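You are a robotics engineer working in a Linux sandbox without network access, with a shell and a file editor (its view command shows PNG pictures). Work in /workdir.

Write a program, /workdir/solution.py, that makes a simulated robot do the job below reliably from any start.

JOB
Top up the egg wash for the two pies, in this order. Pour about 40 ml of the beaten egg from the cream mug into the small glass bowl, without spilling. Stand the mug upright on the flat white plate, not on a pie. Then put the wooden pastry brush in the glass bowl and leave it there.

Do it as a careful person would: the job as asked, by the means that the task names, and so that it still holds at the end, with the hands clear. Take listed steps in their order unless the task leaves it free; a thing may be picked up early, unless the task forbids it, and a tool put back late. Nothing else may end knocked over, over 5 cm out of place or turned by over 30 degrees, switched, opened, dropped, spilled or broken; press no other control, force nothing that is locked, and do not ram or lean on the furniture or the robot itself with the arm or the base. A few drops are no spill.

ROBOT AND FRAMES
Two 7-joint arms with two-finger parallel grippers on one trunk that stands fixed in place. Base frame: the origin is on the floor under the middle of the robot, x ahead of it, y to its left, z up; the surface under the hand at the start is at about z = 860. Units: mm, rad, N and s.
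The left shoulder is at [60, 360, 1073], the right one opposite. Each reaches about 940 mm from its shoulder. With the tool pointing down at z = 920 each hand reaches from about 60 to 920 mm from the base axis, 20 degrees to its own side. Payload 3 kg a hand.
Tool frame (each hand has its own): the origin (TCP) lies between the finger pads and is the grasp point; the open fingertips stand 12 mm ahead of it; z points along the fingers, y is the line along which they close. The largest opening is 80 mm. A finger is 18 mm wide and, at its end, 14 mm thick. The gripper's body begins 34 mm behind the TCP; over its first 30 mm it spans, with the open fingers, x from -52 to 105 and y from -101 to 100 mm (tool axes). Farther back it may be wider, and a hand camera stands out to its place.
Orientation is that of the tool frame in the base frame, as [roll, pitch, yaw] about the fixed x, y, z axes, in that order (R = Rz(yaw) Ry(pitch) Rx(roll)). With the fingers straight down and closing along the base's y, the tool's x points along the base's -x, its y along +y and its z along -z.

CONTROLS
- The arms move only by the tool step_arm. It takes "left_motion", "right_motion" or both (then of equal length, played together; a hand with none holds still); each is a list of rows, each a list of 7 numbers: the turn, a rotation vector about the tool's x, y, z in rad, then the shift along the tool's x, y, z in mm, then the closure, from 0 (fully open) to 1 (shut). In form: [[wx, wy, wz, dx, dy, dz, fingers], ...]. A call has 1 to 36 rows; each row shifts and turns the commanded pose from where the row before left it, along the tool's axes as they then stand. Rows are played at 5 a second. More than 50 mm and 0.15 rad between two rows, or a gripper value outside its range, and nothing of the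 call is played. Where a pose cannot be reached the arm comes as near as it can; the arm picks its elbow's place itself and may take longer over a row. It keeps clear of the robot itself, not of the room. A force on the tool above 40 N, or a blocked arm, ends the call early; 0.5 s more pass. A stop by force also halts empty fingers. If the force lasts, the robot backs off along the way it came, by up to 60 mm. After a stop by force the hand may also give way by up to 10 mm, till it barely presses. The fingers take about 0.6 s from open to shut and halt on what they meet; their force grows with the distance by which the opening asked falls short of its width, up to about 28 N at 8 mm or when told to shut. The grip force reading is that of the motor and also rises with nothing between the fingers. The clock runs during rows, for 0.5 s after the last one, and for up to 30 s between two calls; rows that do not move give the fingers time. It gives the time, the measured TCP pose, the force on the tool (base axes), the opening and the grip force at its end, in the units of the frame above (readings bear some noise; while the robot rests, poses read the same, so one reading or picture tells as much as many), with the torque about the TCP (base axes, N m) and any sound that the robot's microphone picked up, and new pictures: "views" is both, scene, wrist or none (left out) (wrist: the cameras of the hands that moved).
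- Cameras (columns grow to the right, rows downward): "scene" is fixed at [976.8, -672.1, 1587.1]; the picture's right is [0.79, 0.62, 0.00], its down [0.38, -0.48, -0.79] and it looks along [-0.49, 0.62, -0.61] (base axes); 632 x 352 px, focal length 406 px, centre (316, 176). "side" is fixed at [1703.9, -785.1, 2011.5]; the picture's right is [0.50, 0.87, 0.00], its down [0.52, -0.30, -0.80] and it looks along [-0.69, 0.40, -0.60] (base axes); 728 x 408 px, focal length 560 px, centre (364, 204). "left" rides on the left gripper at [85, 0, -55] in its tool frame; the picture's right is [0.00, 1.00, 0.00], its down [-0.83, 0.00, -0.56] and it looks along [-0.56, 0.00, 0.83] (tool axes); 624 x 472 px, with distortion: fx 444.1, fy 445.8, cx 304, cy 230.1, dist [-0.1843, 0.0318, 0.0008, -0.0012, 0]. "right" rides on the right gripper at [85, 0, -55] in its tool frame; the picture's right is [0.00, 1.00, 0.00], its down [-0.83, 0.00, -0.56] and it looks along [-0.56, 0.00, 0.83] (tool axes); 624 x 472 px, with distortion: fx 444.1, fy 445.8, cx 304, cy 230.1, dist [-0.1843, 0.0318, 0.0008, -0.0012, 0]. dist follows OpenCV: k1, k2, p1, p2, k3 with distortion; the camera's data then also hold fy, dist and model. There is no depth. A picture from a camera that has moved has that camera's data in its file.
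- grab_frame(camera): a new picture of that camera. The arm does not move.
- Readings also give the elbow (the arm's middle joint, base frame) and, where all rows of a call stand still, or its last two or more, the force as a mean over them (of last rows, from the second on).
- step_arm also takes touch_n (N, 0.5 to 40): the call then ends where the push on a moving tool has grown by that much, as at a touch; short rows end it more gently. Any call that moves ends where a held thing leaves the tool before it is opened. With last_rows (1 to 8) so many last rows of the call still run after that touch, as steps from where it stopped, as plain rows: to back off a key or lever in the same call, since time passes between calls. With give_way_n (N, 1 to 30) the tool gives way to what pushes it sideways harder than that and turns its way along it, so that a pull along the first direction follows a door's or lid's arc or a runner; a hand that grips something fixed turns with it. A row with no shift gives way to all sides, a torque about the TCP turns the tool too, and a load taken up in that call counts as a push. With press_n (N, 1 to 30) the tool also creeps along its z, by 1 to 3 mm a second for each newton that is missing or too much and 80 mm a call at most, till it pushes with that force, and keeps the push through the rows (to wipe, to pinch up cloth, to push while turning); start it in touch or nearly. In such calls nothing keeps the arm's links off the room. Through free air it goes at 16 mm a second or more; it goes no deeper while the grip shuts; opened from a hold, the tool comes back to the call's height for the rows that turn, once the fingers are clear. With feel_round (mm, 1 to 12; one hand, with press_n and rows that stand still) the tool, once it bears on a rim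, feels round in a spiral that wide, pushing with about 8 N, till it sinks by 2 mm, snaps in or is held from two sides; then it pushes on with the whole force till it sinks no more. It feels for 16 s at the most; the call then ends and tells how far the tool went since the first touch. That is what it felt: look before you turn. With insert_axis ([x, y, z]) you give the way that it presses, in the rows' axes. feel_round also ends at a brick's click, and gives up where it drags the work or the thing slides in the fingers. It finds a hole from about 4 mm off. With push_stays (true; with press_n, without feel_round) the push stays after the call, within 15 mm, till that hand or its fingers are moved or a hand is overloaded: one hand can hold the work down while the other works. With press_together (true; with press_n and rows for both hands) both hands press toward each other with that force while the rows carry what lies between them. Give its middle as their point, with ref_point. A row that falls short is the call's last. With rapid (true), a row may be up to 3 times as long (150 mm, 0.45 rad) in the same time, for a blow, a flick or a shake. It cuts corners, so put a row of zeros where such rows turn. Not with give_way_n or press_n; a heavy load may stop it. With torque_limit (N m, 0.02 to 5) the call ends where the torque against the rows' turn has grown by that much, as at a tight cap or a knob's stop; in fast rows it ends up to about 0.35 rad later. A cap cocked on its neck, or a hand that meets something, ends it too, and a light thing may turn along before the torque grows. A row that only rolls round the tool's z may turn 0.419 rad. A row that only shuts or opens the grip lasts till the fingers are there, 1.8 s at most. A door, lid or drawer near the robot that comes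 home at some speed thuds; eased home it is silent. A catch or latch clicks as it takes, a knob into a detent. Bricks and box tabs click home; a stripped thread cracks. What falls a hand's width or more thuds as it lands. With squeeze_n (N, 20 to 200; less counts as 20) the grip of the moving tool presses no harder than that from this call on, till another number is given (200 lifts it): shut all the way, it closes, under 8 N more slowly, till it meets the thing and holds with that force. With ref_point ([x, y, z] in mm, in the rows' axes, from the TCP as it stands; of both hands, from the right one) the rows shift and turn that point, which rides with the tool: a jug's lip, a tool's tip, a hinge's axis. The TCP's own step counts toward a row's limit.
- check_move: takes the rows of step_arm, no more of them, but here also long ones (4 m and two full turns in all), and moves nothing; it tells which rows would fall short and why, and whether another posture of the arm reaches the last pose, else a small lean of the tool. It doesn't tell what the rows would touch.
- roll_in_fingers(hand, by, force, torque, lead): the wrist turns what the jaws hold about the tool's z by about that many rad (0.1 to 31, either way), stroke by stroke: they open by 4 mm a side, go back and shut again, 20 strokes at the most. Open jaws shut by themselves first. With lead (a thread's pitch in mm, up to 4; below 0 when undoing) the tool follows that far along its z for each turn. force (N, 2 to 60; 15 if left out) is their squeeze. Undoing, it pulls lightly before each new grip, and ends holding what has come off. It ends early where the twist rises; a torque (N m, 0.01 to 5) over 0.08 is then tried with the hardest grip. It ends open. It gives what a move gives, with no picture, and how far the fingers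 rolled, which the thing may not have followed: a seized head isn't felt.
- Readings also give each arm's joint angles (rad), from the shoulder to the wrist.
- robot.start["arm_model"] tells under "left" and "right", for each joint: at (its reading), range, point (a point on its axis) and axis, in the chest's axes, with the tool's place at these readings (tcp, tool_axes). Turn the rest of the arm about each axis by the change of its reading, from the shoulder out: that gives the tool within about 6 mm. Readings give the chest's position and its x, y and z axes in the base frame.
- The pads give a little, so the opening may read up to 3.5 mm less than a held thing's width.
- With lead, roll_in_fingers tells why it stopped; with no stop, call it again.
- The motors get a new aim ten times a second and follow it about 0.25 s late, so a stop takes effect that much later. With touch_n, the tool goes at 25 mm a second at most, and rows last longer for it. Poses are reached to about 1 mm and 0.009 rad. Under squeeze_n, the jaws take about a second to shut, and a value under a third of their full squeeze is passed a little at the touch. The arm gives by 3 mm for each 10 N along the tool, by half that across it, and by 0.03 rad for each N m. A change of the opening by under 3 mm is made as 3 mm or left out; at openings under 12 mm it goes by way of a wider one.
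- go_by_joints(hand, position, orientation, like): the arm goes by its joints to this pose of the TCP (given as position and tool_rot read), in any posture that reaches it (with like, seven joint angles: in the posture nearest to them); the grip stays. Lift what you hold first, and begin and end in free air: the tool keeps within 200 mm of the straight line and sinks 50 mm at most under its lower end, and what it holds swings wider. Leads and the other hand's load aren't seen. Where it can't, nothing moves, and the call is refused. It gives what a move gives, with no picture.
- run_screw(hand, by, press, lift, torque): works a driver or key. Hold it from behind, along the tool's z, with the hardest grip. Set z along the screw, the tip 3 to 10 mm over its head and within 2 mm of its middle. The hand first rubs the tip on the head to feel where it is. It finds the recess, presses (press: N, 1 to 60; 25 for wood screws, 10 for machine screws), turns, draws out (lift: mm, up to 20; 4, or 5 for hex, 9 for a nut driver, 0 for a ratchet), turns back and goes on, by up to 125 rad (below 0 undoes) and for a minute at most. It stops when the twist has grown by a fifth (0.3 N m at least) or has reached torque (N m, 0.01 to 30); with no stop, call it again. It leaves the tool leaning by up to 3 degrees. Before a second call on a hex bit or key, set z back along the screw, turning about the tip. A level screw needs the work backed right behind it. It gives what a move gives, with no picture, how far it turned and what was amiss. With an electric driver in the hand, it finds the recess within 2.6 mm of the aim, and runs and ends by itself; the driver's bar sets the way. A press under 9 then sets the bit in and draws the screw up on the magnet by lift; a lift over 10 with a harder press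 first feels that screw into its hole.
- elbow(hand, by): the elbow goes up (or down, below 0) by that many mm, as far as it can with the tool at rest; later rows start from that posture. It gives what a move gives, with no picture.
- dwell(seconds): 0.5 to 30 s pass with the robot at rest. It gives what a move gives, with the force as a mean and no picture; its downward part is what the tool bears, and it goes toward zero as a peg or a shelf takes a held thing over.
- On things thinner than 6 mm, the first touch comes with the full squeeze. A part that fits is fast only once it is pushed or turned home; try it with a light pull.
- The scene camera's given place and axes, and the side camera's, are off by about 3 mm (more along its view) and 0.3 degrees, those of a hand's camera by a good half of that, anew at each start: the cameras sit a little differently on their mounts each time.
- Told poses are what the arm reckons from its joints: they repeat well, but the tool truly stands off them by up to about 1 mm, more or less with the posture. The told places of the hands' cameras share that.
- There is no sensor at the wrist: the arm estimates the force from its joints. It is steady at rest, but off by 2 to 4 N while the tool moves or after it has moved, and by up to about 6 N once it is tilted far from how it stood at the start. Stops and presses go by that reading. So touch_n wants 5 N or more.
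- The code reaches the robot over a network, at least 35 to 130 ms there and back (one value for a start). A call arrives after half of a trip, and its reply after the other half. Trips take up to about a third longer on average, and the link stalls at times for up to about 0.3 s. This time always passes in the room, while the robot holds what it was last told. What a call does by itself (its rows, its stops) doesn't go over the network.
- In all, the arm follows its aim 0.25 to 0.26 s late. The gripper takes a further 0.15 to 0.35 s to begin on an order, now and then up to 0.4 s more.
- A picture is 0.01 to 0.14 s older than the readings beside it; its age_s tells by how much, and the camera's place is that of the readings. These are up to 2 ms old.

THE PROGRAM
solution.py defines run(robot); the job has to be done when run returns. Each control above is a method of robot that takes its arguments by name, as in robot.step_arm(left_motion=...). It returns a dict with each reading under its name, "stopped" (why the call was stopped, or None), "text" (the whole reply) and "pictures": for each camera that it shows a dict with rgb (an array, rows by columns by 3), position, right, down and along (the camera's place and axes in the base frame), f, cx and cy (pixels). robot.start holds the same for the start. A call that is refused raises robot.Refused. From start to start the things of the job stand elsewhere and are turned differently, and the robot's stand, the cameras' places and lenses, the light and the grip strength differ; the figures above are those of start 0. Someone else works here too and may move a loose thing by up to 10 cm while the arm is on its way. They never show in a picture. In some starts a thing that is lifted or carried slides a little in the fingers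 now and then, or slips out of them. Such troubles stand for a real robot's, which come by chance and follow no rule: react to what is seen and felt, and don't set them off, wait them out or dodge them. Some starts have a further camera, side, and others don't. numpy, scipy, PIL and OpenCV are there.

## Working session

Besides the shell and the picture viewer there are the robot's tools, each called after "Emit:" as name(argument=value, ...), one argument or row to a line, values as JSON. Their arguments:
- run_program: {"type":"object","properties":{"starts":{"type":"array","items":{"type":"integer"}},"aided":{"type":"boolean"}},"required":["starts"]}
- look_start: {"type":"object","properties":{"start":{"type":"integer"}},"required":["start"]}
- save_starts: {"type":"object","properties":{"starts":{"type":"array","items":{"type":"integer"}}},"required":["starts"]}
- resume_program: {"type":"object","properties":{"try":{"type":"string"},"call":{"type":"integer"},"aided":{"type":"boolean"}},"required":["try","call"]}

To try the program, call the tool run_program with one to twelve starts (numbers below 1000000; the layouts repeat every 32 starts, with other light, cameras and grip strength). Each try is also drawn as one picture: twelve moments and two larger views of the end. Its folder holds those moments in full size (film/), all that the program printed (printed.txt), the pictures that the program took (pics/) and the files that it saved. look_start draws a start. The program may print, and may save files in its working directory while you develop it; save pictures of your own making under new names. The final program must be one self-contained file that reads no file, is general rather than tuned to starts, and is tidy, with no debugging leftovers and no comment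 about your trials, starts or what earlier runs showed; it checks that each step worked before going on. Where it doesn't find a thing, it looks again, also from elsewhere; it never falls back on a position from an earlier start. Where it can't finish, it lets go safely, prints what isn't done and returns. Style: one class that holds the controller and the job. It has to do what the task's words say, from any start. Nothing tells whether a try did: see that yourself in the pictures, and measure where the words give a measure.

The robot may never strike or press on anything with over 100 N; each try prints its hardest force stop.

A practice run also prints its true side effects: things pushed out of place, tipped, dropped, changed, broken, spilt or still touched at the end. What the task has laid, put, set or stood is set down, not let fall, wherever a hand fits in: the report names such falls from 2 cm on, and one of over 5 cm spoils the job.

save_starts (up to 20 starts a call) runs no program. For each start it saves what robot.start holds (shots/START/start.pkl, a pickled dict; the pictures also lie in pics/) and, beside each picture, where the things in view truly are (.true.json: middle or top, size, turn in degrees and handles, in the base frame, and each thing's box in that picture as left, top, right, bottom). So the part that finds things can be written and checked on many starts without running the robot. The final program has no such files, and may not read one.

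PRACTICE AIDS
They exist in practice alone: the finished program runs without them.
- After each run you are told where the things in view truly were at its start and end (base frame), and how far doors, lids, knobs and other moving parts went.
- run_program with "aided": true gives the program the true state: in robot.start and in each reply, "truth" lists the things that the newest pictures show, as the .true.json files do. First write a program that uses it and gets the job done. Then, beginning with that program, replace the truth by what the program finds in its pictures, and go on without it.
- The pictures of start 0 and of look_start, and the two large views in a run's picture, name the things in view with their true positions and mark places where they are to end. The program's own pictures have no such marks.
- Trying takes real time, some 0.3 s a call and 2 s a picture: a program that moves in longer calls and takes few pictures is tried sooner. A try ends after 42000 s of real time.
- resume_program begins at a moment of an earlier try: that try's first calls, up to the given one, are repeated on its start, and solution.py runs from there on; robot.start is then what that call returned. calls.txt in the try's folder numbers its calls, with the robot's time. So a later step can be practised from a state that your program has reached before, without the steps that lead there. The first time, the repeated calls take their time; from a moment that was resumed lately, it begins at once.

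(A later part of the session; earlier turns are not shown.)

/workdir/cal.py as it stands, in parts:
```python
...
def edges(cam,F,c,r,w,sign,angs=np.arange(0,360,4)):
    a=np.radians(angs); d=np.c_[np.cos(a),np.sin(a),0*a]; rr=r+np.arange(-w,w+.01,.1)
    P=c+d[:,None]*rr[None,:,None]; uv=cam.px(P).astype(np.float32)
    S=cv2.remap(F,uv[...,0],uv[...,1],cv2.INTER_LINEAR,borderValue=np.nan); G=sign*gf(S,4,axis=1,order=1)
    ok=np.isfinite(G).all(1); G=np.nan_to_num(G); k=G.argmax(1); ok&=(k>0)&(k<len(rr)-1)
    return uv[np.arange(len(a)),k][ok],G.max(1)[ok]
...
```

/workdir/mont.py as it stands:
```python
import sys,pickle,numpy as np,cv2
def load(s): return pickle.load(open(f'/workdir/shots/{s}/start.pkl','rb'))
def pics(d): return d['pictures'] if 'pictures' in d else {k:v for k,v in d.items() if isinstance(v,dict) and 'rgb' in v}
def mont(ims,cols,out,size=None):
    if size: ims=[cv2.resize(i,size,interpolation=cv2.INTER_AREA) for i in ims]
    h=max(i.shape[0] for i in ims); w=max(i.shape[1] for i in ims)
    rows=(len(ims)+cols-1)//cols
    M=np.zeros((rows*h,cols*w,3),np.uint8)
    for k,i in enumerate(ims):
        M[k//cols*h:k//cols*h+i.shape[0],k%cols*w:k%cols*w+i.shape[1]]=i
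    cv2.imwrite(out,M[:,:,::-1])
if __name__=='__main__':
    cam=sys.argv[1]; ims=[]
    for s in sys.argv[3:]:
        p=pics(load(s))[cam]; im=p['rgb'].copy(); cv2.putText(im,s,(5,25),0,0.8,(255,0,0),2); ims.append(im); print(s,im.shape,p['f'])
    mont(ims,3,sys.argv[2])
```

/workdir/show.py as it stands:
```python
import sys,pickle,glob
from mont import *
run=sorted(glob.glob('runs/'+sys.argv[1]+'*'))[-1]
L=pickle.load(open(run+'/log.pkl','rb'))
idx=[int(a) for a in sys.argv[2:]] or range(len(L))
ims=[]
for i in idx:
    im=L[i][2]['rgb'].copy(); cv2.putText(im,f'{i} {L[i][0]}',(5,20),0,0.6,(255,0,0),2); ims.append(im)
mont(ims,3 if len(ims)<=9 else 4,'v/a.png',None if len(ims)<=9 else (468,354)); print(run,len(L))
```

Emit:
run_program(
  starts=[18],
  aided=true,
)

```text
start 18: the program ran to its end; ended at 73 s after 51 calls; force stops 0; side effects: none; picture: runs/012_start18/film.png
truly, at the start (base frame, mm): mug middle [372.0, -235.0, 907.0], turned 173.0 degrees; glass bowl middle [471.0, 117.0, 887.0], turned 90.0 degrees; side plate middle [910.0, -13.0, 870.0], turned -174.0 degrees; pastry brush middle [371.0, 1.0, 869.0], turned -87.0 degrees; rolling pin middle [659.0, 230.0, 881.0], turned -15.0 degrees; meat pie middle [547.0, -292.0, 881.0], turned 90.0 degrees; fork middle [491.0, 209.0, 866.0], turned -38.0 degrees; meat pie middle [548.0, -72.0, 881.0], turned 90.0 degrees; flour bag middle [627.0, -521.0, 946.0], turned 134.0 degrees; frying pan middle [721.0, 545.0, 903.0], turned 70.0 degrees
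truly, at the end (base frame, mm): mug middle [896.0, -34.0, 914.0], turned -76.0 degrees; glass bowl middle [472.0, 117.0, 887.0], turned 90.0 degrees; side plate middle [910.0, -13.0, 870.0], turned -174.0 degrees; pastry brush middle [470.0, 168.0, 920.0], turned -87.0 degrees; fork middle [491.0, 209.0, 866.0], turned -38.0 degrees; meat pie middle [548.0, -72.0, 881.0], turned 90.0 degrees; rolling pin middle [659.0, 230.0, 881.0], turned -15.0 degrees; meat pie middle [547.0, -292.0, 881.0], turned 90.0 degrees
 -3.178] [-0.1, 0.1, -2.7]
STOP stopped in row 14 (right hand): the force on the tool changed by as much as was asked; the commanded pose now lies on the row's line, as far along as the tool got
move right [871.9  12.2 943. ] err [-0.4 -0.1  7.7] 0.0037 q [0.171, 1.143, 0.489, 0.881, -0.461, 0.593, -3.17] F [0.2, -0.2, -1.1] t 34.2
time: 34.2
left_position: [350.6, 479.6, 1200.4]
left_tool_rot: [3.141, 0.0, 3.142]
left_ft_force: [0.4, -0.6, 0.2]
left_moment: [0.03, 0.09, -0.1]
left_finger_gap: 80.1
left_grasp_force: 0.1
left_joint angles: [-0.051, -0.806, -0.232, 2.426, -0.168, 1.51, -0.201]
left_elbow: [-112.9, 370.1, 1349.9]
right_position: [871.5, 12.1, 950.7]
right_tool_rot: [3.138, -0.613, 0.59]
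right_ft_force: [0.2, -0.2, -1.1]
right_moment: [-0.16, -0.19, -0.13]
right_finger_gap: 6.4
right_grasp_force: 22.2
right_joint angles: [0.171, 1.143, 0.489, 0.881, -0.461, 0.593, -3.17]
right_elbow: [365.9, -266.9, 1138.0]
right joints allow a turn about the tool's z of: [5.76, -0.524]
chest position: [0.0, 0.1, 1072.9]
chest axes: [[1.0, 0.0, -0.0001], [0.0, 1.0, -0.0001], [0.0001, 0.0001, 1.0]]
stopped in row 14 (right hand): the force on the tool changed by as much as was asked; the commanded pose now lies on the row's line, as far along as the tool got {'name': 'mug', 'centre': [897.0, -35.0, 914.0], 'size': [116.0, 78.0, 95.0], 'yaw': -76.0, 'tilt': 1, 'foot_top_z': [865.0, 963.0], 'handles': [[910.0, -87.0, 921.0]]}
{'name': 'mug', 'centre': [896.0, -34.0, 914.0], 'size': [116.0, 78.0, 95.0], 'yaw': -76.0, 'tilt': 0, 'foot_top_z': [866.0, 961.0], 'handles': [[909.0, -86.0, 922.0]]}
{'name': 'mug', 'centre': [896.0, -34.0, 914.0], 'size': [116.0, 78.0, 95.0], 'yaw': -76.0, 'tilt': 0, 'foot_top_z': [866.0, 961.0], 'handles': [[909.0, -86.0, 922.0]]}
11.9
{'name': 'pastry brush', 'centre': [372.0, 2.0, 947.0], 'size': [185.0, 19.0, 20.0], 'yaw': -87.0, 'tilt': 16, 'foot_top_z': [931.0, 962.0]}
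{'name': 'pastry brush', 'centre': [467.0, 179.0, 997.0], 'size': [185.0, 19.0, 20.0], 'yaw': -87.0, 'tilt': 30, 'foot_top_z': [946.0, 1048.0]}
{'name': 'pastry brush', 'centre': [467.0, 179.0, 927.0], 'size': [185.0, 19.0, 20.0], 'yaw': -87.0, 'tilt': 30, 'foot_top_z': [876.0, 978.0]}
{'name': 'pastry brush', 'centre': [470.0, 168.0, 920.0], 'size': [185.0, 19.0, 20.0], 'yaw': -87.0, 'tilt': 34, 'foot_top_z': [862.0, 978.0]}
{'name': 'pastry brush', 'centre': [470.0, 168.0, 920.0], 'size': [185.0, 19.0, 20.0], 'yaw': -87.0, 'tilt': 34, 'foot_top_z': [862.0, 978.0]}
```

```bash
cd /workdir; head -12 runs/012_start18/printed.txt | cut -c1-1100; python3 show.py 012 1 2 5 6 8 9 11 12 13 14 15 16
```

```text
move right [ 794.5  -48.7 1042.2] err [ 0.  -0.1  3. ] 0.0041 q [0.283, 0.771, 0.204, 1.056, -0.188, 1.129, 0.182] F [0.7, 1.0, 0.7] t 7.5
move right [ 423.9 -225.2 1051.7] err [ 0.6 -1.2 -2.7] 0.0094 q [0.113, -0.079, 0.218, 2.182, 0.037, 1.627, 0.021] F [0.6, 2.3, 1.5] t 10.5
-20 {'stopped': None, 'text': 'right hand would fall short: row 7, 8, 9, 10, 11, 12 (row 7: the arm is stretched; short by 11.0 mm and 0.0 rad; no clear posture reaches the last pose from here)', 'right hand would fall short': 'row 7, 8, 9, 10, 11, 12 (row 7: the arm is stretched; short by 11.0 mm and 0.0 rad; no clear posture reaches the last pose from here)', 'pictures': {}}
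-10 {'stopped': None, 'text': 'right hand would fall short: row 8, 9, 10, 11, 12 (row 8: the arm is stretched; short by 9.0 mm and 0.0 rad; no clear posture reaches the last pose from here)', 'right hand would fall short': 'row 8, 9, 10, 11, 12 (row 8: the arm is stretched; short by 9.0 mm and 0.0 rad; no clear posture reaches the last pose from here)', 'pictures': {}}
0 {'stopped': None, 'text': 'right hand would fall short: row 9, 10, 11, 12 (row 9: the arm is stretched; short by 10.0 mm and 0.0 rad; no clear posture reaches the last pose from here)', 'right hand would fall short': 'row 9, 10, 11, 12 (row 9: the arm is stretched; short by 10.0 mm and 0.0 rad; no clear posture reaches the last pose from here)', 'pictures': {}}
10 {'stopped': None, 'text': 'right hand would fall short: row 9, 10, 11, 12 (row 9: the arm is stretched; short by 4.0 mm and 0.0 rad; no clear posture reaches the last pose from here)', 'right hand would fall short': 'row 9, 10, 11, 12 (row 9: the arm is stretched; short by 4.0 mm and 0.0 rad; no clear posture reaches the last pose from here)', 'pictures': {}}
20 {'stopped': None, 'text': 'right hand would fall short: row 10, 11, 12 (row 10: the arm is stretched; short by 11.0 mm and 0.0 rad; no clear posture reaches the last pose from here)', 'right hand would fall short': 'row 10, 11, 12 (row 10: the arm is stretched; short by 11.0 mm and 0.0 rad; no clear posture reaches the last pose from here)', 'pictures': {}}
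30 {'stopped': None, 'text': 'right hand would fall short: row 10, 11, 12 (row 10: joint 7 at its end (1 is at the shoulder); short by 12.0 mm and 0.0 rad; no clear posture reaches the last pose from here)', 'right hand would fall short': 'row 10, 11, 12 (row 10: joint 7 at its end (1 is at the shoulder); short by 12.0 mm and 0.0 rad; no clear posture reaches the last pose from here)', 'pictures': {}}
[-0.058, 0.609, 0.545, 1.693, -0.44, 0.339, -3.042] [-0.6, 0.3, -3.8]
[0.035, 0.806, 0.522, 1.361, -0.457, 0.475, -3.089] [0.5, -0.9, -3.7]
[0.112, 0.965, 0.511, 1.068, -0.45, 0.599, -3.135] [0.1, -0.3, -2.8]
[0.173, 1.079, 0.51, 0.848, -0.44, 0.691, -3.178] [-0.1, 0.1, -2.7]
runs/012_start18 17
```

View /workdir/v/a.png

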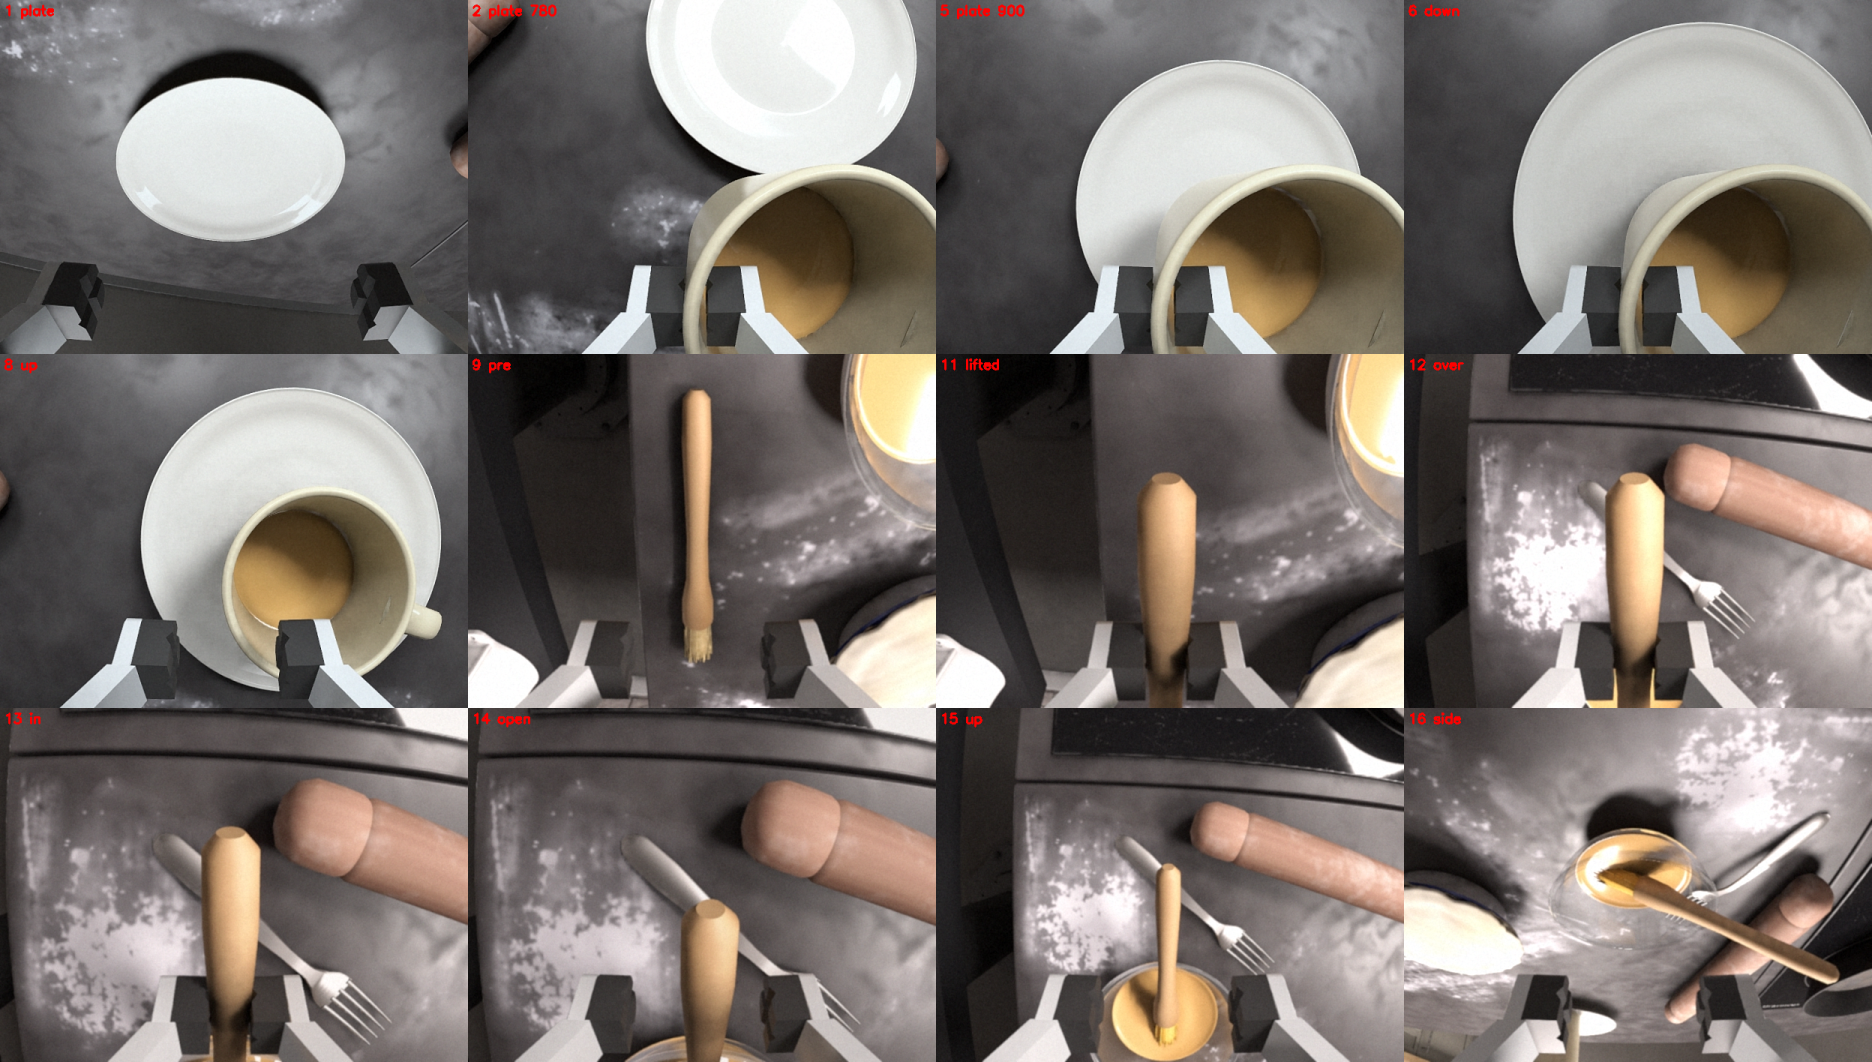

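```bash
mkdir -p /workdir/src; cd /workdir; cat > src/a_geometry.py <<'E'
"""Top up the egg wash: pour 40 ml from the mug into the glass bowl, stand the mug on the plate
and leave the pastry brush in the bowl. Units: mm, rad, ml, N; positions in the base frame."""

import cv2
import numpy as np
from scipy.ndimage import gaussian_filter1d
from scipy.optimize import least_squares
from scipy.spatial.transform import Rotation

X, Y, Z = np.eye(3)
DEG = np.pi / 180
COUNTER = 860.0
POUR_ML = 40.0

# Shapes of the things. Profiles give the inner radius by the height over the counter.
MUG_HEIGHT, MUG_OUTER, MUG_WALL = 95.0, 41.1, 39.2
MUG_PROFILE = ([6.4, 16.0, 30.0, 95.0], [34.3, 34.75, 35.5, 37.2])
BOWL_HEIGHT, BOWL_RADIUS = 55.0, 57.0
BOWL_PROFILE = ([10.0, 21.0, 31.0, 37.0, 55.0], [34.5, 42.6, 48.5, 51.0, 55.0])
PLATE_HEIGHT, PLATE_RADIUS, PLATE_FLOOR = 20.0, 100.0, 6.5
BRUSH_LENGTH, BRUSH_AXIS = 188.0, 8.0

# The robot.
SHOULDER = {"left": np.array([60.0, 360.0, 1073.0]), "right": np.array([60.0, -360.0, 1073.0])}
TOOL_DOWN = np.diag([-1.0, 1.0, -1.0])
CAMERA_AT = np.array([85.0, 0.0, -55.0])
CAMERA_PITCH = 34.2 * DEG


def turn(vector):
    return Rotation.from_rotvec(vector).as_matrix()


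def turn_between(a, b):
    """The rotation vector, in the axes of a, that takes orientation a to b."""
    return Rotation.from_matrix(a.T @ b).as_rotvec()


def upright(heading, tilt=0.0):
    """Axes with x toward the heading and z up, then tipped forward by tilt."""
    return turn(Z * heading) @ turn(Y * tilt)


def ahead(heading):
    return np.stack([np.cos(heading), np.sin(heading), np.zeros_like(heading)], -1)


def bearing(vector):
    return float(np.arctan2(vector[1], vector[0]))


def wrap(angle, middle=0.0):
    return (angle - middle + np.pi) % (2 * np.pi) - np.pi + middle


def at_height(point, z):
    return np.array([point[0], point[1], z], float)


def apart(a, b):
    return float(np.hypot(a[0] - b[0], a[1] - b[1]))


def radius_at(profile, z):
    return np.interp(z - COUNTER, *profile)


def egg_in_bowl(level):
    """Volume in the bowl, counted from a level of 21 mm over the counter."""
    rise = level - COUNTER - 21.0
    return 4.42 * rise + 0.145 * rise * abs(rise)


def egg_in_mug(level, tilt=0.0):
    """Volume under a surface that meets the front wall at this level, with the mug tipped by tilt."""
    z = np.linspace(COUNTER + MUG_PROFILE[0][0], level, 200)
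    r = radius_at(MUG_PROFILE, z)
    dry = np.clip((r[-1] - (level - z) / max(np.tan(tilt), 1e-6)) / r, -1, 1)
    return float(np.mean(r * r * (np.arccos(dry) - dry * np.sqrt(1 - dry * dry))) * (z[-1] - z[0]) / 1000)


def brim_tilt(volume):
    """The tilt at which this volume reaches the mug's lip."""
    tilts = np.arange(88, 9, -1) * DEG
    return float(np.interp(volume, [egg_in_mug(COUNTER + MUG_HEIGHT, t) for t in tilts], tilts))


E
cat > src/b_vision.py <<'E'
def colour_gains(rgb):
    """Gains that make the counter, which fills most of a wide view, grey."""
    pixels = rgb[::3, ::3].reshape(-1, 3).astype(float)
    pixels = pixels[(pixels.min(1) > 45) & (pixels.max(1) < 225)]
    return np.median(pixels.mean(1, keepdims=True) / pixels, axis=0)


def make_view(picture, gains):
    """A picture with its camera and the maps of brightness, warmth and egg colour."""
    rgb = cv2.GaussianBlur(picture["rgb"].astype(np.float32), (0, 0), 0.7) * np.float32(gains)
    red, green, blue = np.moveaxis(rgb, 2, 0)
    return {
        "eye": np.array(picture["position"], float),
        "axes": np.array([picture["right"], picture["down"], picture["along"]], float).T,
        "lens": np.array([[picture["f"], 0, picture["cx"]],
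                          [0, picture.get("fy", picture["f"]), picture["cy"]], [0, 0, 1]], float),
        "dist": np.array(picture.get("dist", np.zeros(5)), float),
        "hidden": np.zeros(red.shape, np.uint8),
        "bright": np.log(rgb.mean(2) + 10),
        "warm": (red - blue) / (red + blue + 20),
        "ruddy": (red - green) / (red + green + 20),
        "egg": (red - blue) / 100,
    }


def project(view, points):
    q = (points - view["eye"]) @ view["axes"]
    depth = np.maximum(q[..., 2], 1.0)
    x, y = np.clip(q[..., 0] / depth, -3, 3), np.clip(q[..., 1] / depth, -3, 3)
    k1, k2, p1, p2, k3 = view["dist"]
    r2 = x * x + y * y
    gain = 1 + r2 * (k1 + r2 * (k2 + r2 * k3))
    u = x * gain + 2 * p1 * x * y + p2 * (r2 + 2 * x * x)
    v = y * gain + 2 * p2 * x * y + p1 * (r2 + 2 * y * y)
    return np.stack([u, v], -1) * np.diag(view["lens"])[:2] + view["lens"][:2, 2]


def along_rays(view, points, z):
    """Where the camera's rays through these points cross the height z."""
    rays = points - view["eye"]
    return view["eye"] + rays * ((z - view["eye"][2]) / rays[..., 2])[..., None]


def hide(view, points):
    """Mark the outline of these points as blocked by the hand or its load."""
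    cv2.fillConvexPoly(view["hidden"], cv2.convexHull(np.int32(project(view, points))), 1)


def sample(view, name, points):
    """A map's values at a 2D array of points; NaN where the camera doesn't see them."""
    image = np.where(view["hidden"], np.float32("nan"), view[name])
    pixels = np.float32(project(view, points))
    return cv2.remap(image, pixels[..., 0], pixels[..., 1], cv2.INTER_LINEAR, borderValue=np.nan)


def polar(centre, radii, count=120):
    """Points round a level circle: one row for each angle, one column for each radius."""
    return centre + ahead(np.arange(count) * 2 * np.pi / count)[:, None] * np.asarray(radii, float)[:, None]


def seen_values(view, name, centre, radii):
    values = sample(view, name, polar(centre, radii))
    return values[np.isfinite(values)]


def floor_grid(view, z, step):
    """A level grid over what the camera sees at height z; columns run along x, rows along y."""
    middle = along_rays(view, view["eye"] + view["axes"][:, 2], z)
    reach = min(1.1 * np.linalg.norm(middle - view["eye"]) + 50, 600)
    x, y = np.meshgrid(*[np.arange(-reach, reach, step)] * 2)
    return middle + x[..., None] * X + y[..., None] * Y


def circle_candidates(view, name, z, edges, count=6, step=2.0):
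    """Likely centres of level circles with the given (radius, sign of the outward change) edges."""
    grid = floor_grid(view, z, step)
    image = cv2.GaussianBlur(sample(view, name, grid), (5, 5), 0.8)
    slope = np.nan_to_num(np.stack(np.gradient(image)))
    slope /= np.linalg.norm(slope, axis=0) + 0.05
    half = int(max(radius for radius, _ in edges) / step) + 3
    offset = np.mgrid[-half:half + 1, -half:half + 1] * step
    distance = np.maximum(np.linalg.norm(offset, axis=0), 1e-6)
    ring = sum(sign * np.exp(-0.5 * ((distance - radius) / (0.6 * step)) ** 2) for radius, sign in edges)
    score = sum(cv2.filter2D(s, -1, np.float32(ring * o / distance), borderType=cv2.BORDER_CONSTANT)
                for s, o in zip(slope, offset))
    peaks = np.argwhere((score == cv2.dilate(score, np.ones((13, 13)))) & (score > 0))
    return [grid[tuple(p)] for p in sorted(peaks, key=lambda p: -score[tuple(p)])[:count]]


def strongest_edges(view, name, points, kind):
    """For each row of points, the one where the map falls or has a ridge most clearly."""
    values = sample(view, name, points)
    pitch = np.linalg.norm(points[0, 1] - points[0, 0])
    if kind == "ridge":
        response = -gaussian_filter1d(values, 1.3 / pitch, axis=1, order=2, mode="nearest") / pitch ** 2
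    else:
        response = -gaussian_filter1d(values, 0.5 / pitch, axis=1, order=1, mode="nearest") / pitch
    visible = np.isfinite(response).all(1)
    response, points = response[visible], points[visible]
    best = response.argmax(1)
    rows = np.flatnonzero((best > 1) & (best < points.shape[1] - 2) & (response.max(1) > 0.012))
    return points[rows, best[rows]]


def fit_circle(view, name, centre, radius, kind="fall", spans=(6.0, 3.0), slack=0.8):
    """Centre, radius and the share of the circumference that bears them out."""
    fit, support = np.array([centre[0], centre[1], radius], float), 0.0
    for span in spans:
        radii = fit[2] + np.arange(-span, span, 0.1)
        edge = strongest_edges(view, name, polar(at_height(fit, centre[2]), radii), kind)
        if len(edge) < 15:
            return np.array(centre), radius, 0.0
        result = least_squares(lambda c: np.linalg.norm(edge[:, :2] - c[:2], axis=1) - c[2], fit,
                               loss="cauchy", f_scale=slack / 2)
        fit, support = result.x, np.sum(np.abs(result.fun) < slack) / 120
    return at_height(fit, centre[2]), fit[2], support


def surface_of(view, centre, radius, profile):
    """The middle of a liquid's surface, from its apparent circle and the vessel's profile."""
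    heights = COUNTER + np.arange(5.0, profile[0][-1], 0.02)
    apparent = radius * (view["eye"][2] - heights) / (view["eye"][2] - centre[2])
    return along_rays(view, centre, heights[np.abs(apparent - radius_at(profile, heights)).argmin()])


def find_mug(view):
    """The middle of the mug's rim: a thin cream ring with egg inside."""
    z = COUNTER + MUG_HEIGHT
    for guess in circle_candidates(view, "bright", z, [(MUG_WALL - 2.5, 1), (MUG_WALL + 2.5, -1)]):
        centre, radius, support = fit_circle(view, "bright", guess, MUG_WALL, "ridge", (5.0, 3.0), 1.0)
        if support < 0.4 or abs(radius - MUG_WALL) > 2.0:
            continue
        cream = np.median(seen_values(view, "warm", centre, [radius]))
        inside = seen_values(view, "warm", centre, np.arange(4, 34, 3))
        if 0.0 < cream < 0.22 and inside.size and np.percentile(inside, 90) > cream + 0.12:
            return centre
    return None


def find_handle(view, rim):
    """The bearing of the mug's handle, a cream bar from the wall outward, in a view from above."""
    headings = np.arange(180) * 2 * DEG

    def band(name, radii, offsets):
        points = (at_height(rim, rim[2] - 17) + ahead(headings)[:, None, None] * radii[:, None, None]
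                  + ahead(headings + np.pi / 2)[:, None, None] * np.array(offsets, float)[:, None])
        return sample(view, name, points.reshape(180, -1, 3)).reshape(points.shape[:3]).mean(2)

    def bar(radii):
        score = 0
        for name, unit in (("bright", 0.4), ("warm", 0.06)):
            flanks = np.maximum(band(name, radii, [-12, -10]), band(name, radii, [10, 12]))
            score = score + np.clip((band(name, radii, [-3, 0, 3]) - flanks) / unit, -0.3, 1)
        return np.nan_to_num(score).mean(1)

    radii = np.arange(50.0, 66.0, 2.0)
    wooden = np.nan_to_num(band("warm", radii, [0]).mean(1)) > 0.24
    score = bar(radii) - np.maximum(bar(np.arange(80.0, 96.0, 2.0)), 0) - wooden
    score = gaussian_filter1d(score, 1.0, mode="wrap")
    return headings[score.argmax()] if score.max() > 0.3 else None


def find_mug_fill(view, rim):
    """The volume of egg in the standing mug, from a view straight into it."""
    _, outer, support = fit_circle(view, "bright", rim, MUG_OUTER, spans=(2.0,))
    heights = COUNTER + np.arange(8.0, 80.0, 0.5)
    rings = np.stack([polar(at_height(rim, z), [radius_at(MUG_PROFILE, z)])[:, 0] for z in heights], 1)
    warmth = np.nanmedian(sample(view, "warm", rings), axis=0)
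    z = heights[gaussian_filter1d(warmth, 3.0, order=1).argmin()]
    centre, radius, egg_support = fit_circle(view, "warm", at_height(rim, z), radius_at(MUG_PROFILE, z),
                                             spans=(3.0, 2.0))
    if min(support, egg_support) < 0.4:
        return None
    # The rim's apparent size corrects the camera's distance.
    error = (view["eye"][2] - rim[2]) * (MUG_OUTER / outer - 1)
    radius *= 1 + error / (view["eye"][2] - z)
    return egg_in_mug(surface_of(view, centre, radius, MUG_PROFILE)[2])


def find_pool(view):
    """The middle of the egg's surface in the bowl: an orange disc, brighter than what lies round it."""
    z = COUNTER + 24
    for guess in circle_candidates(view, "egg", z, [(r, -1) for r in range(38, 53, 2)]):
        centre, radius, support = fit_circle(view, "egg", guess, 45.0, spans=(9.0, 4.0, 2.5))
        if support < 0.4 or not 34 < radius < 56:
            continue
        inside, outside = np.arange(5, radius - 4, 4), [radius + 5, radius + 8]
        warmth = seen_values(view, "warm", centre, inside)
        beside = seen_values(view, "bright", centre, outside)
        if (warmth.size and beside.size and np.mean(warmth > 0.15) > 0.6
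                and np.median(seen_values(view, "bright", centre, inside)) > np.median(beside) + 0.15):
            return surface_of(view, centre, radius, BOWL_PROFILE)
    return None


def refit_pool(view, pool, free):
    """Fit the pool to whatever arc of its edge shows. Free: "place" or "level"; the other is kept."""
    pool = pool.copy()
    index = [0, 1] if free == "place" else [2]
    for span in (7.0, 3.0):
        radii = radius_at(BOWL_PROFILE, pool[2]) + np.arange(-span, span, 0.1)
        edge = strongest_edges(view, "egg", polar(pool, radii, 360), "fall")
        if len(edge) < 20:
            return None

        def misfit(values):
            pool[index] = values
            distance = np.linalg.norm(along_rays(view, edge, pool[2])[:, :2] - pool[:2], axis=1)
            return distance - radius_at(BOWL_PROFILE, pool[2])

        result = least_squares(misfit, pool[index], loss="cauchy", f_scale=0.3)
        pool[index] = result.x
    return pool if np.sum(np.abs(result.fun) < 0.8) >= max(20, 0.5 * len(edge)) else None


def find_plate(view):
    """The middle of the plate: a smooth white disc, wider than a pie."""
    z = COUNTER + PLATE_HEIGHT
    for guess in circle_candidates(view, "bright", z, [(PLATE_RADIUS + d, -1) for d in (-2, 0, 2)]):
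        centre, radius, support = fit_circle(view, "bright", guess, PLATE_RADIUS, spans=(8.0, 4.0), slack=1.5)
        if support < 0.3 or abs(radius - PLATE_RADIUS) > 6:
            continue
        border = seen_values(view, "bright", centre, [radius - 12, radius - 6])
        beside = seen_values(view, "bright", centre, [radius + 6])
        warmth = seen_values(view, "warm", centre, [radius - 12, radius - 6])
        if (border.size and beside.size and np.percentile(border, 30) > np.median(beside) + 0.15
                and abs(np.median(warmth)) < 0.08):
            return centre
    return None


def find_brush(view):
    """The tip of the brush's bristles and the heading in which they point: a thin wooden bar."""
    step = 2.0
    grid = floor_grid(view, COUNTER + BRUSH_AXIS, step)
    wood = np.clip((np.nan_to_num(sample(view, "warm", grid)) - 0.1) / 0.1, 0, 1)
    y, x = np.mgrid[-40:41, -40:41] * step
    found = []
    for heading in np.arange(0, 180, 4) * DEG:
        along = np.abs(x * np.cos(heading) + y * np.sin(heading)) < 75
        across = np.abs(y * np.cos(heading) - x * np.sin(heading))
        core, flank = along & (across < 4), along & (across > 14) & (across < 20)
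        score = cv2.filter2D(wood, -1, np.float32(core / core.sum() - 2 * flank / flank.sum()),
                             borderType=cv2.BORDER_CONSTANT)
        found.append((score.max(), grid[np.unravel_index(score.argmax(), score.shape)], heading))
    for score, middle, heading in sorted(found, key=lambda f: -f[0])[:4]:
        brush = trace_brush(view, middle, heading) if score > 0.4 else None
        if brush is not None:
            return brush
    return None


def trace_brush(view, middle, heading):
    """Follow a wooden bar to its ends. The brush's head is the wider one."""
    along, across = np.arange(-150.0, 150.5), np.arange(-15.0, 15.1, 0.5)
    for _ in range(3):
        forward, left = ahead(heading), ahead(heading + np.pi / 2)
        warmth = sample(view, "warm", middle + along[:, None, None] * forward + across[:, None] * left)
        wood = np.nan_to_num(warmth) > 0.5 * np.nanpercentile(warmth[100:200], 90)
        width = wood.sum(1) * 0.5
        present = cv2.morphologyEx(np.uint8((width > 5) & (width < 28))[None], cv2.MORPH_CLOSE, np.ones((1, 5)))
        labels = cv2.connectedComponents(present)[1][0]
        run = np.flatnonzero((labels == labels[150]) & (width > 0))
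        if not labels[150] or len(run) < 120:
            return None
        slope, offset = np.polyfit(along[run], (wood[run] * across).sum(1) / wood[run].sum(1), 1)
        shift = along[run[[0, -1]]].mean()
        middle, heading = middle + forward * shift + left * (offset + slope * shift), heading + np.arctan(slope)
    if abs(run[-1] - run[0] - BRUSH_LENGTH) > 16:
        return None
    wider_ahead = np.mean(width[run[-65:-10]]) - np.mean(width[run[10:65]])
    if abs(wider_ahead) < 1.5:
        return None
    heading = wrap(heading if wider_ahead > 0 else heading + np.pi)
    return middle + ahead(heading) * (BRUSH_LENGTH - (run[-1] - run[0]) / 2), heading


E
cat > tv.py <<'E'
import pickle,glob,sys,time
exec(open('src/a_geometry.py').read()+open('src/b_vision.py').read())
np.set_printoptions(precision=1,suppress=True)
def tr(truth,name):
    for t in truth or []:
        if t['name']==name: return t
def rimof(t): return at_height(np.array(t['centre'])-14.5*ahead(t['yaw']*DEG),955)
def f(x,ref): return '    None    ' if x is None else '%5.1f %5.1f '%tuple((x-ref)[:2])
if __name__=='__main__':
  for r in sorted(glob.glob('runs/007_*')):
    L=pickle.load(open(r+'/log.pkl','rb')); T=sum([l[3] for l in L],[])
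    g={'right':colour_gains(L[0][2]['rgb']),'left':colour_gains(L[1][2]['rgb'])}
    V={l[0]:make_view(l[2],g[l[1]]) for l in L}; t0=time.time()
    m=tr(T,'mug'); rim=rimof(m); b=np.array(tr(T,'glass bowl')['centre']); p=np.array(tr(T,'side plate')['centre']); br=tr(T,'pastry brush')
    out=r[14:].ljust(3)+'mug '+f(find_mug(V['R1']),rim); c=find_mug(V['mug']); out+=f(c,rim)
    h=find_handle(V['mug'],c); out+=' h %s'%(None if h is None else round(wrap(h-m['yaw']*DEG)/DEG)); v=find_mug_fill(V['mug'],c); out+=' V %s'%(v and (round(v),round(brim_tilt(v)/DEG,1)),)
    c=find_pool(V['bowl']); out+=' | pool '+f(find_pool(V['L1']),b)+f(c,b)+'%.1f'%c[2]+' | plate '+f(find_plate(V['R2']),p)+'| brush '
    for n in('L1','brush'):
        x=find_brush(V[n]); out+='None' if x is None else f(x[0]-ahead(x[1])*94,np.array(br['centre']))+'%.0f '%(x[1]/DEG)
    print(out,'%.1fs'%(time.time()-t0))
    for n,v in V.items():
        for name,fn,ref in (('mug',find_mug,rim),('pool',find_pool,b),('plate',find_plate,p),('brush',find_brush,None)):
            x=fn(v)
            if x is not None:
                if ref is None: x,ref=x[0]-ahead(x[1])*94,br['centre']
                if apart(x,ref)>7: print('     FALSE',n,name,x,ref)
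E
python3 tv.py
```

```text
0  mug   0.9  -5.2   0.8  -4.4  h 1 V (98, 62.4) | pool  -5.3  -0.4   2.7   1.1 880.3 | plate   2.1  -1.4 | brush  -0.2   2.0 -87  -0.5   1.2 -87  0.9s
     FALSE brush mug [444.9  84.3 955. ] [ 364.4 -264.9  955. ]
1  mug   2.3  -1.3   1.1  -1.6  h 1 V (91, 63.6) | pool  -5.1  -7.6   0.3   0.1 879.8 | plate   2.7   2.5 | brush  -1.3   0.4 -87  -1.3  -1.3 -87  1.0s
     FALSE R1 plate [ 462.3 -222.2  880. ] [ 758. -133.  870.]
     FALSE L1 pool [365.9 159.4 891.1] [371. 167. 887.]
     FALSE L1 plate [462.2 -39.2 880. ] [ 758. -133.  870.]
     FALSE brush mug [279.2 105.8 955. ] [ 259.2 -213.5  955. ]
10 mug   3.6  -2.6   3.8  -2.3  h 1 V (91, 63.6) | pool  -5.0   2.8   1.1  -1.9 880.6 | plate  -0.9  -0.8 | brush   0.7  -1.9 -87   0.9  -2.4 -86  0.8s
     FALSE R1 plate [518.1 -68.7 880. ] [794. -24. 870.]
     FALSE L1 plate [518.3 -92.2 880. ] [794. -24. 870.]
     FALSE bowl plate [481.6 117.8 880. ] [794. -24. 870.]
11 mug  -0.7   0.8  -0.5   1.3  h -1 V (88, 64.2) | pool  -1.0  -0.8  -0.9  -0.2 880.7 | plate   1.9  -0.2 | brush  -1.6  -0.6 -86  -0.9  -2.0 -86  0.9s
     FALSE R1 plate [ 566.6 -279.6  880. ] [ 792. -177.  870.]
     FALSE L1 plate [563.  -94.8 880. ] [ 792. -177.  870.]
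     FALSE bowl mug [527.1 195.1 955. ] [ 367.4 -285.3  955. ]
     FALSE bowl plate [531.1 118.5 880. ] [ 792. -177.  870.]
12 mug   3.6   6.8   2.6   6.2  h 0 V (101, 62.0) | pool  -8.7   5.1   2.0   4.1 880.3 | plate   1.9   3.0 | brush  -2.0   4.2 -87  -1.1   3.1 -87  0.9s
     FALSE R1 mug [ 344.1 -160.8  955. ] [ 340.5 -167.6  955. ]
     FALSE L1 pool [412.3 122.1 889.5] [421. 117. 887.]
3  mug   1.5   4.7   1.9   4.5  h 0 V (103, 61.6) | pool   0.3   0.2   1.7   0.2 880.6 | plate  -0.0   2.6 | brush  -0.3   0.6 -87   0.4   0.3 -87  0.9s
     FALSE R1 plate [ 459.8 -222.5  880. ] [720.  46. 870.]
4  mug   2.7  -3.0   3.2  -1.4  h -1 V (78, 66.0) | pool  -8.7  -1.5  -0.4  -1.1 880.4 | plate  -0.5  -2.9 | brush  -1.6  -2.0 -87  -1.0  -2.6 -87  0.9s
     FALSE L1 pool [412.3 115.5 889.2] [421. 117. 887.]
5  mug   0.2  -2.9   0.3  -3.6  h 0 V (84, 65.0) | pool   2.8   0.5  -5.5  -6.5 892.4 | plate  -1.4  -0.3 | brush   1.4   1.2 -87   2.1  -1.0 -87  1.0s
     FALSE L1 mug [463.   83.6 955. ] [ 374.9 -379.2  955. ]
     FALSE bowl pool [465.5  60.5 892.4] [471.  67. 887.]
     FALSE bowl plate [530.6  66.4 880. ] [858. -75. 870.]
6  mug   1.4  -1.4   2.5  -0.8  h 0 V (88, 64.3) | pool  -7.4  -3.5  -0.2  -1.7 880.4 | plate  -3.4  -4.8 | brush  -1.8  -2.6 -87  -1.1  -3.1 -87  0.9s
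     FALSE R1 plate [ 557.1 -226.8  880. ] [884. -57. 870.]
     FALSE L1 pool [463.6 163.5 886.7] [471. 167. 887.]
     FALSE bowl mug [526.2 243.8 955. ] [ 389.8 -170.5  955. ]
     FALSE bowl plate [527.4 166.3 880. ] [884. -57. 870.]
     FALSE brush mug [379.5 103.5 955. ] [ 389.8 -170.5  955. ]Traceback (most recent call last):
  File "/workdir/tv.py", line 16, in <module>
    h=find_handle(V['mug'],c); out+=' h %s'%(None if h is None else round(wrap(h-m['yaw']*DEG)/DEG)); v=find_mug_fill(V['mug'],c); out+=' V %s'%(v and (round(v),round(brim_tilt(v)/DEG,1)),)
  File "<string>", line 244, in find_handle
  File "<string>", line 232, in band
TypeError: 'NoneType' object is not subscriptable
```

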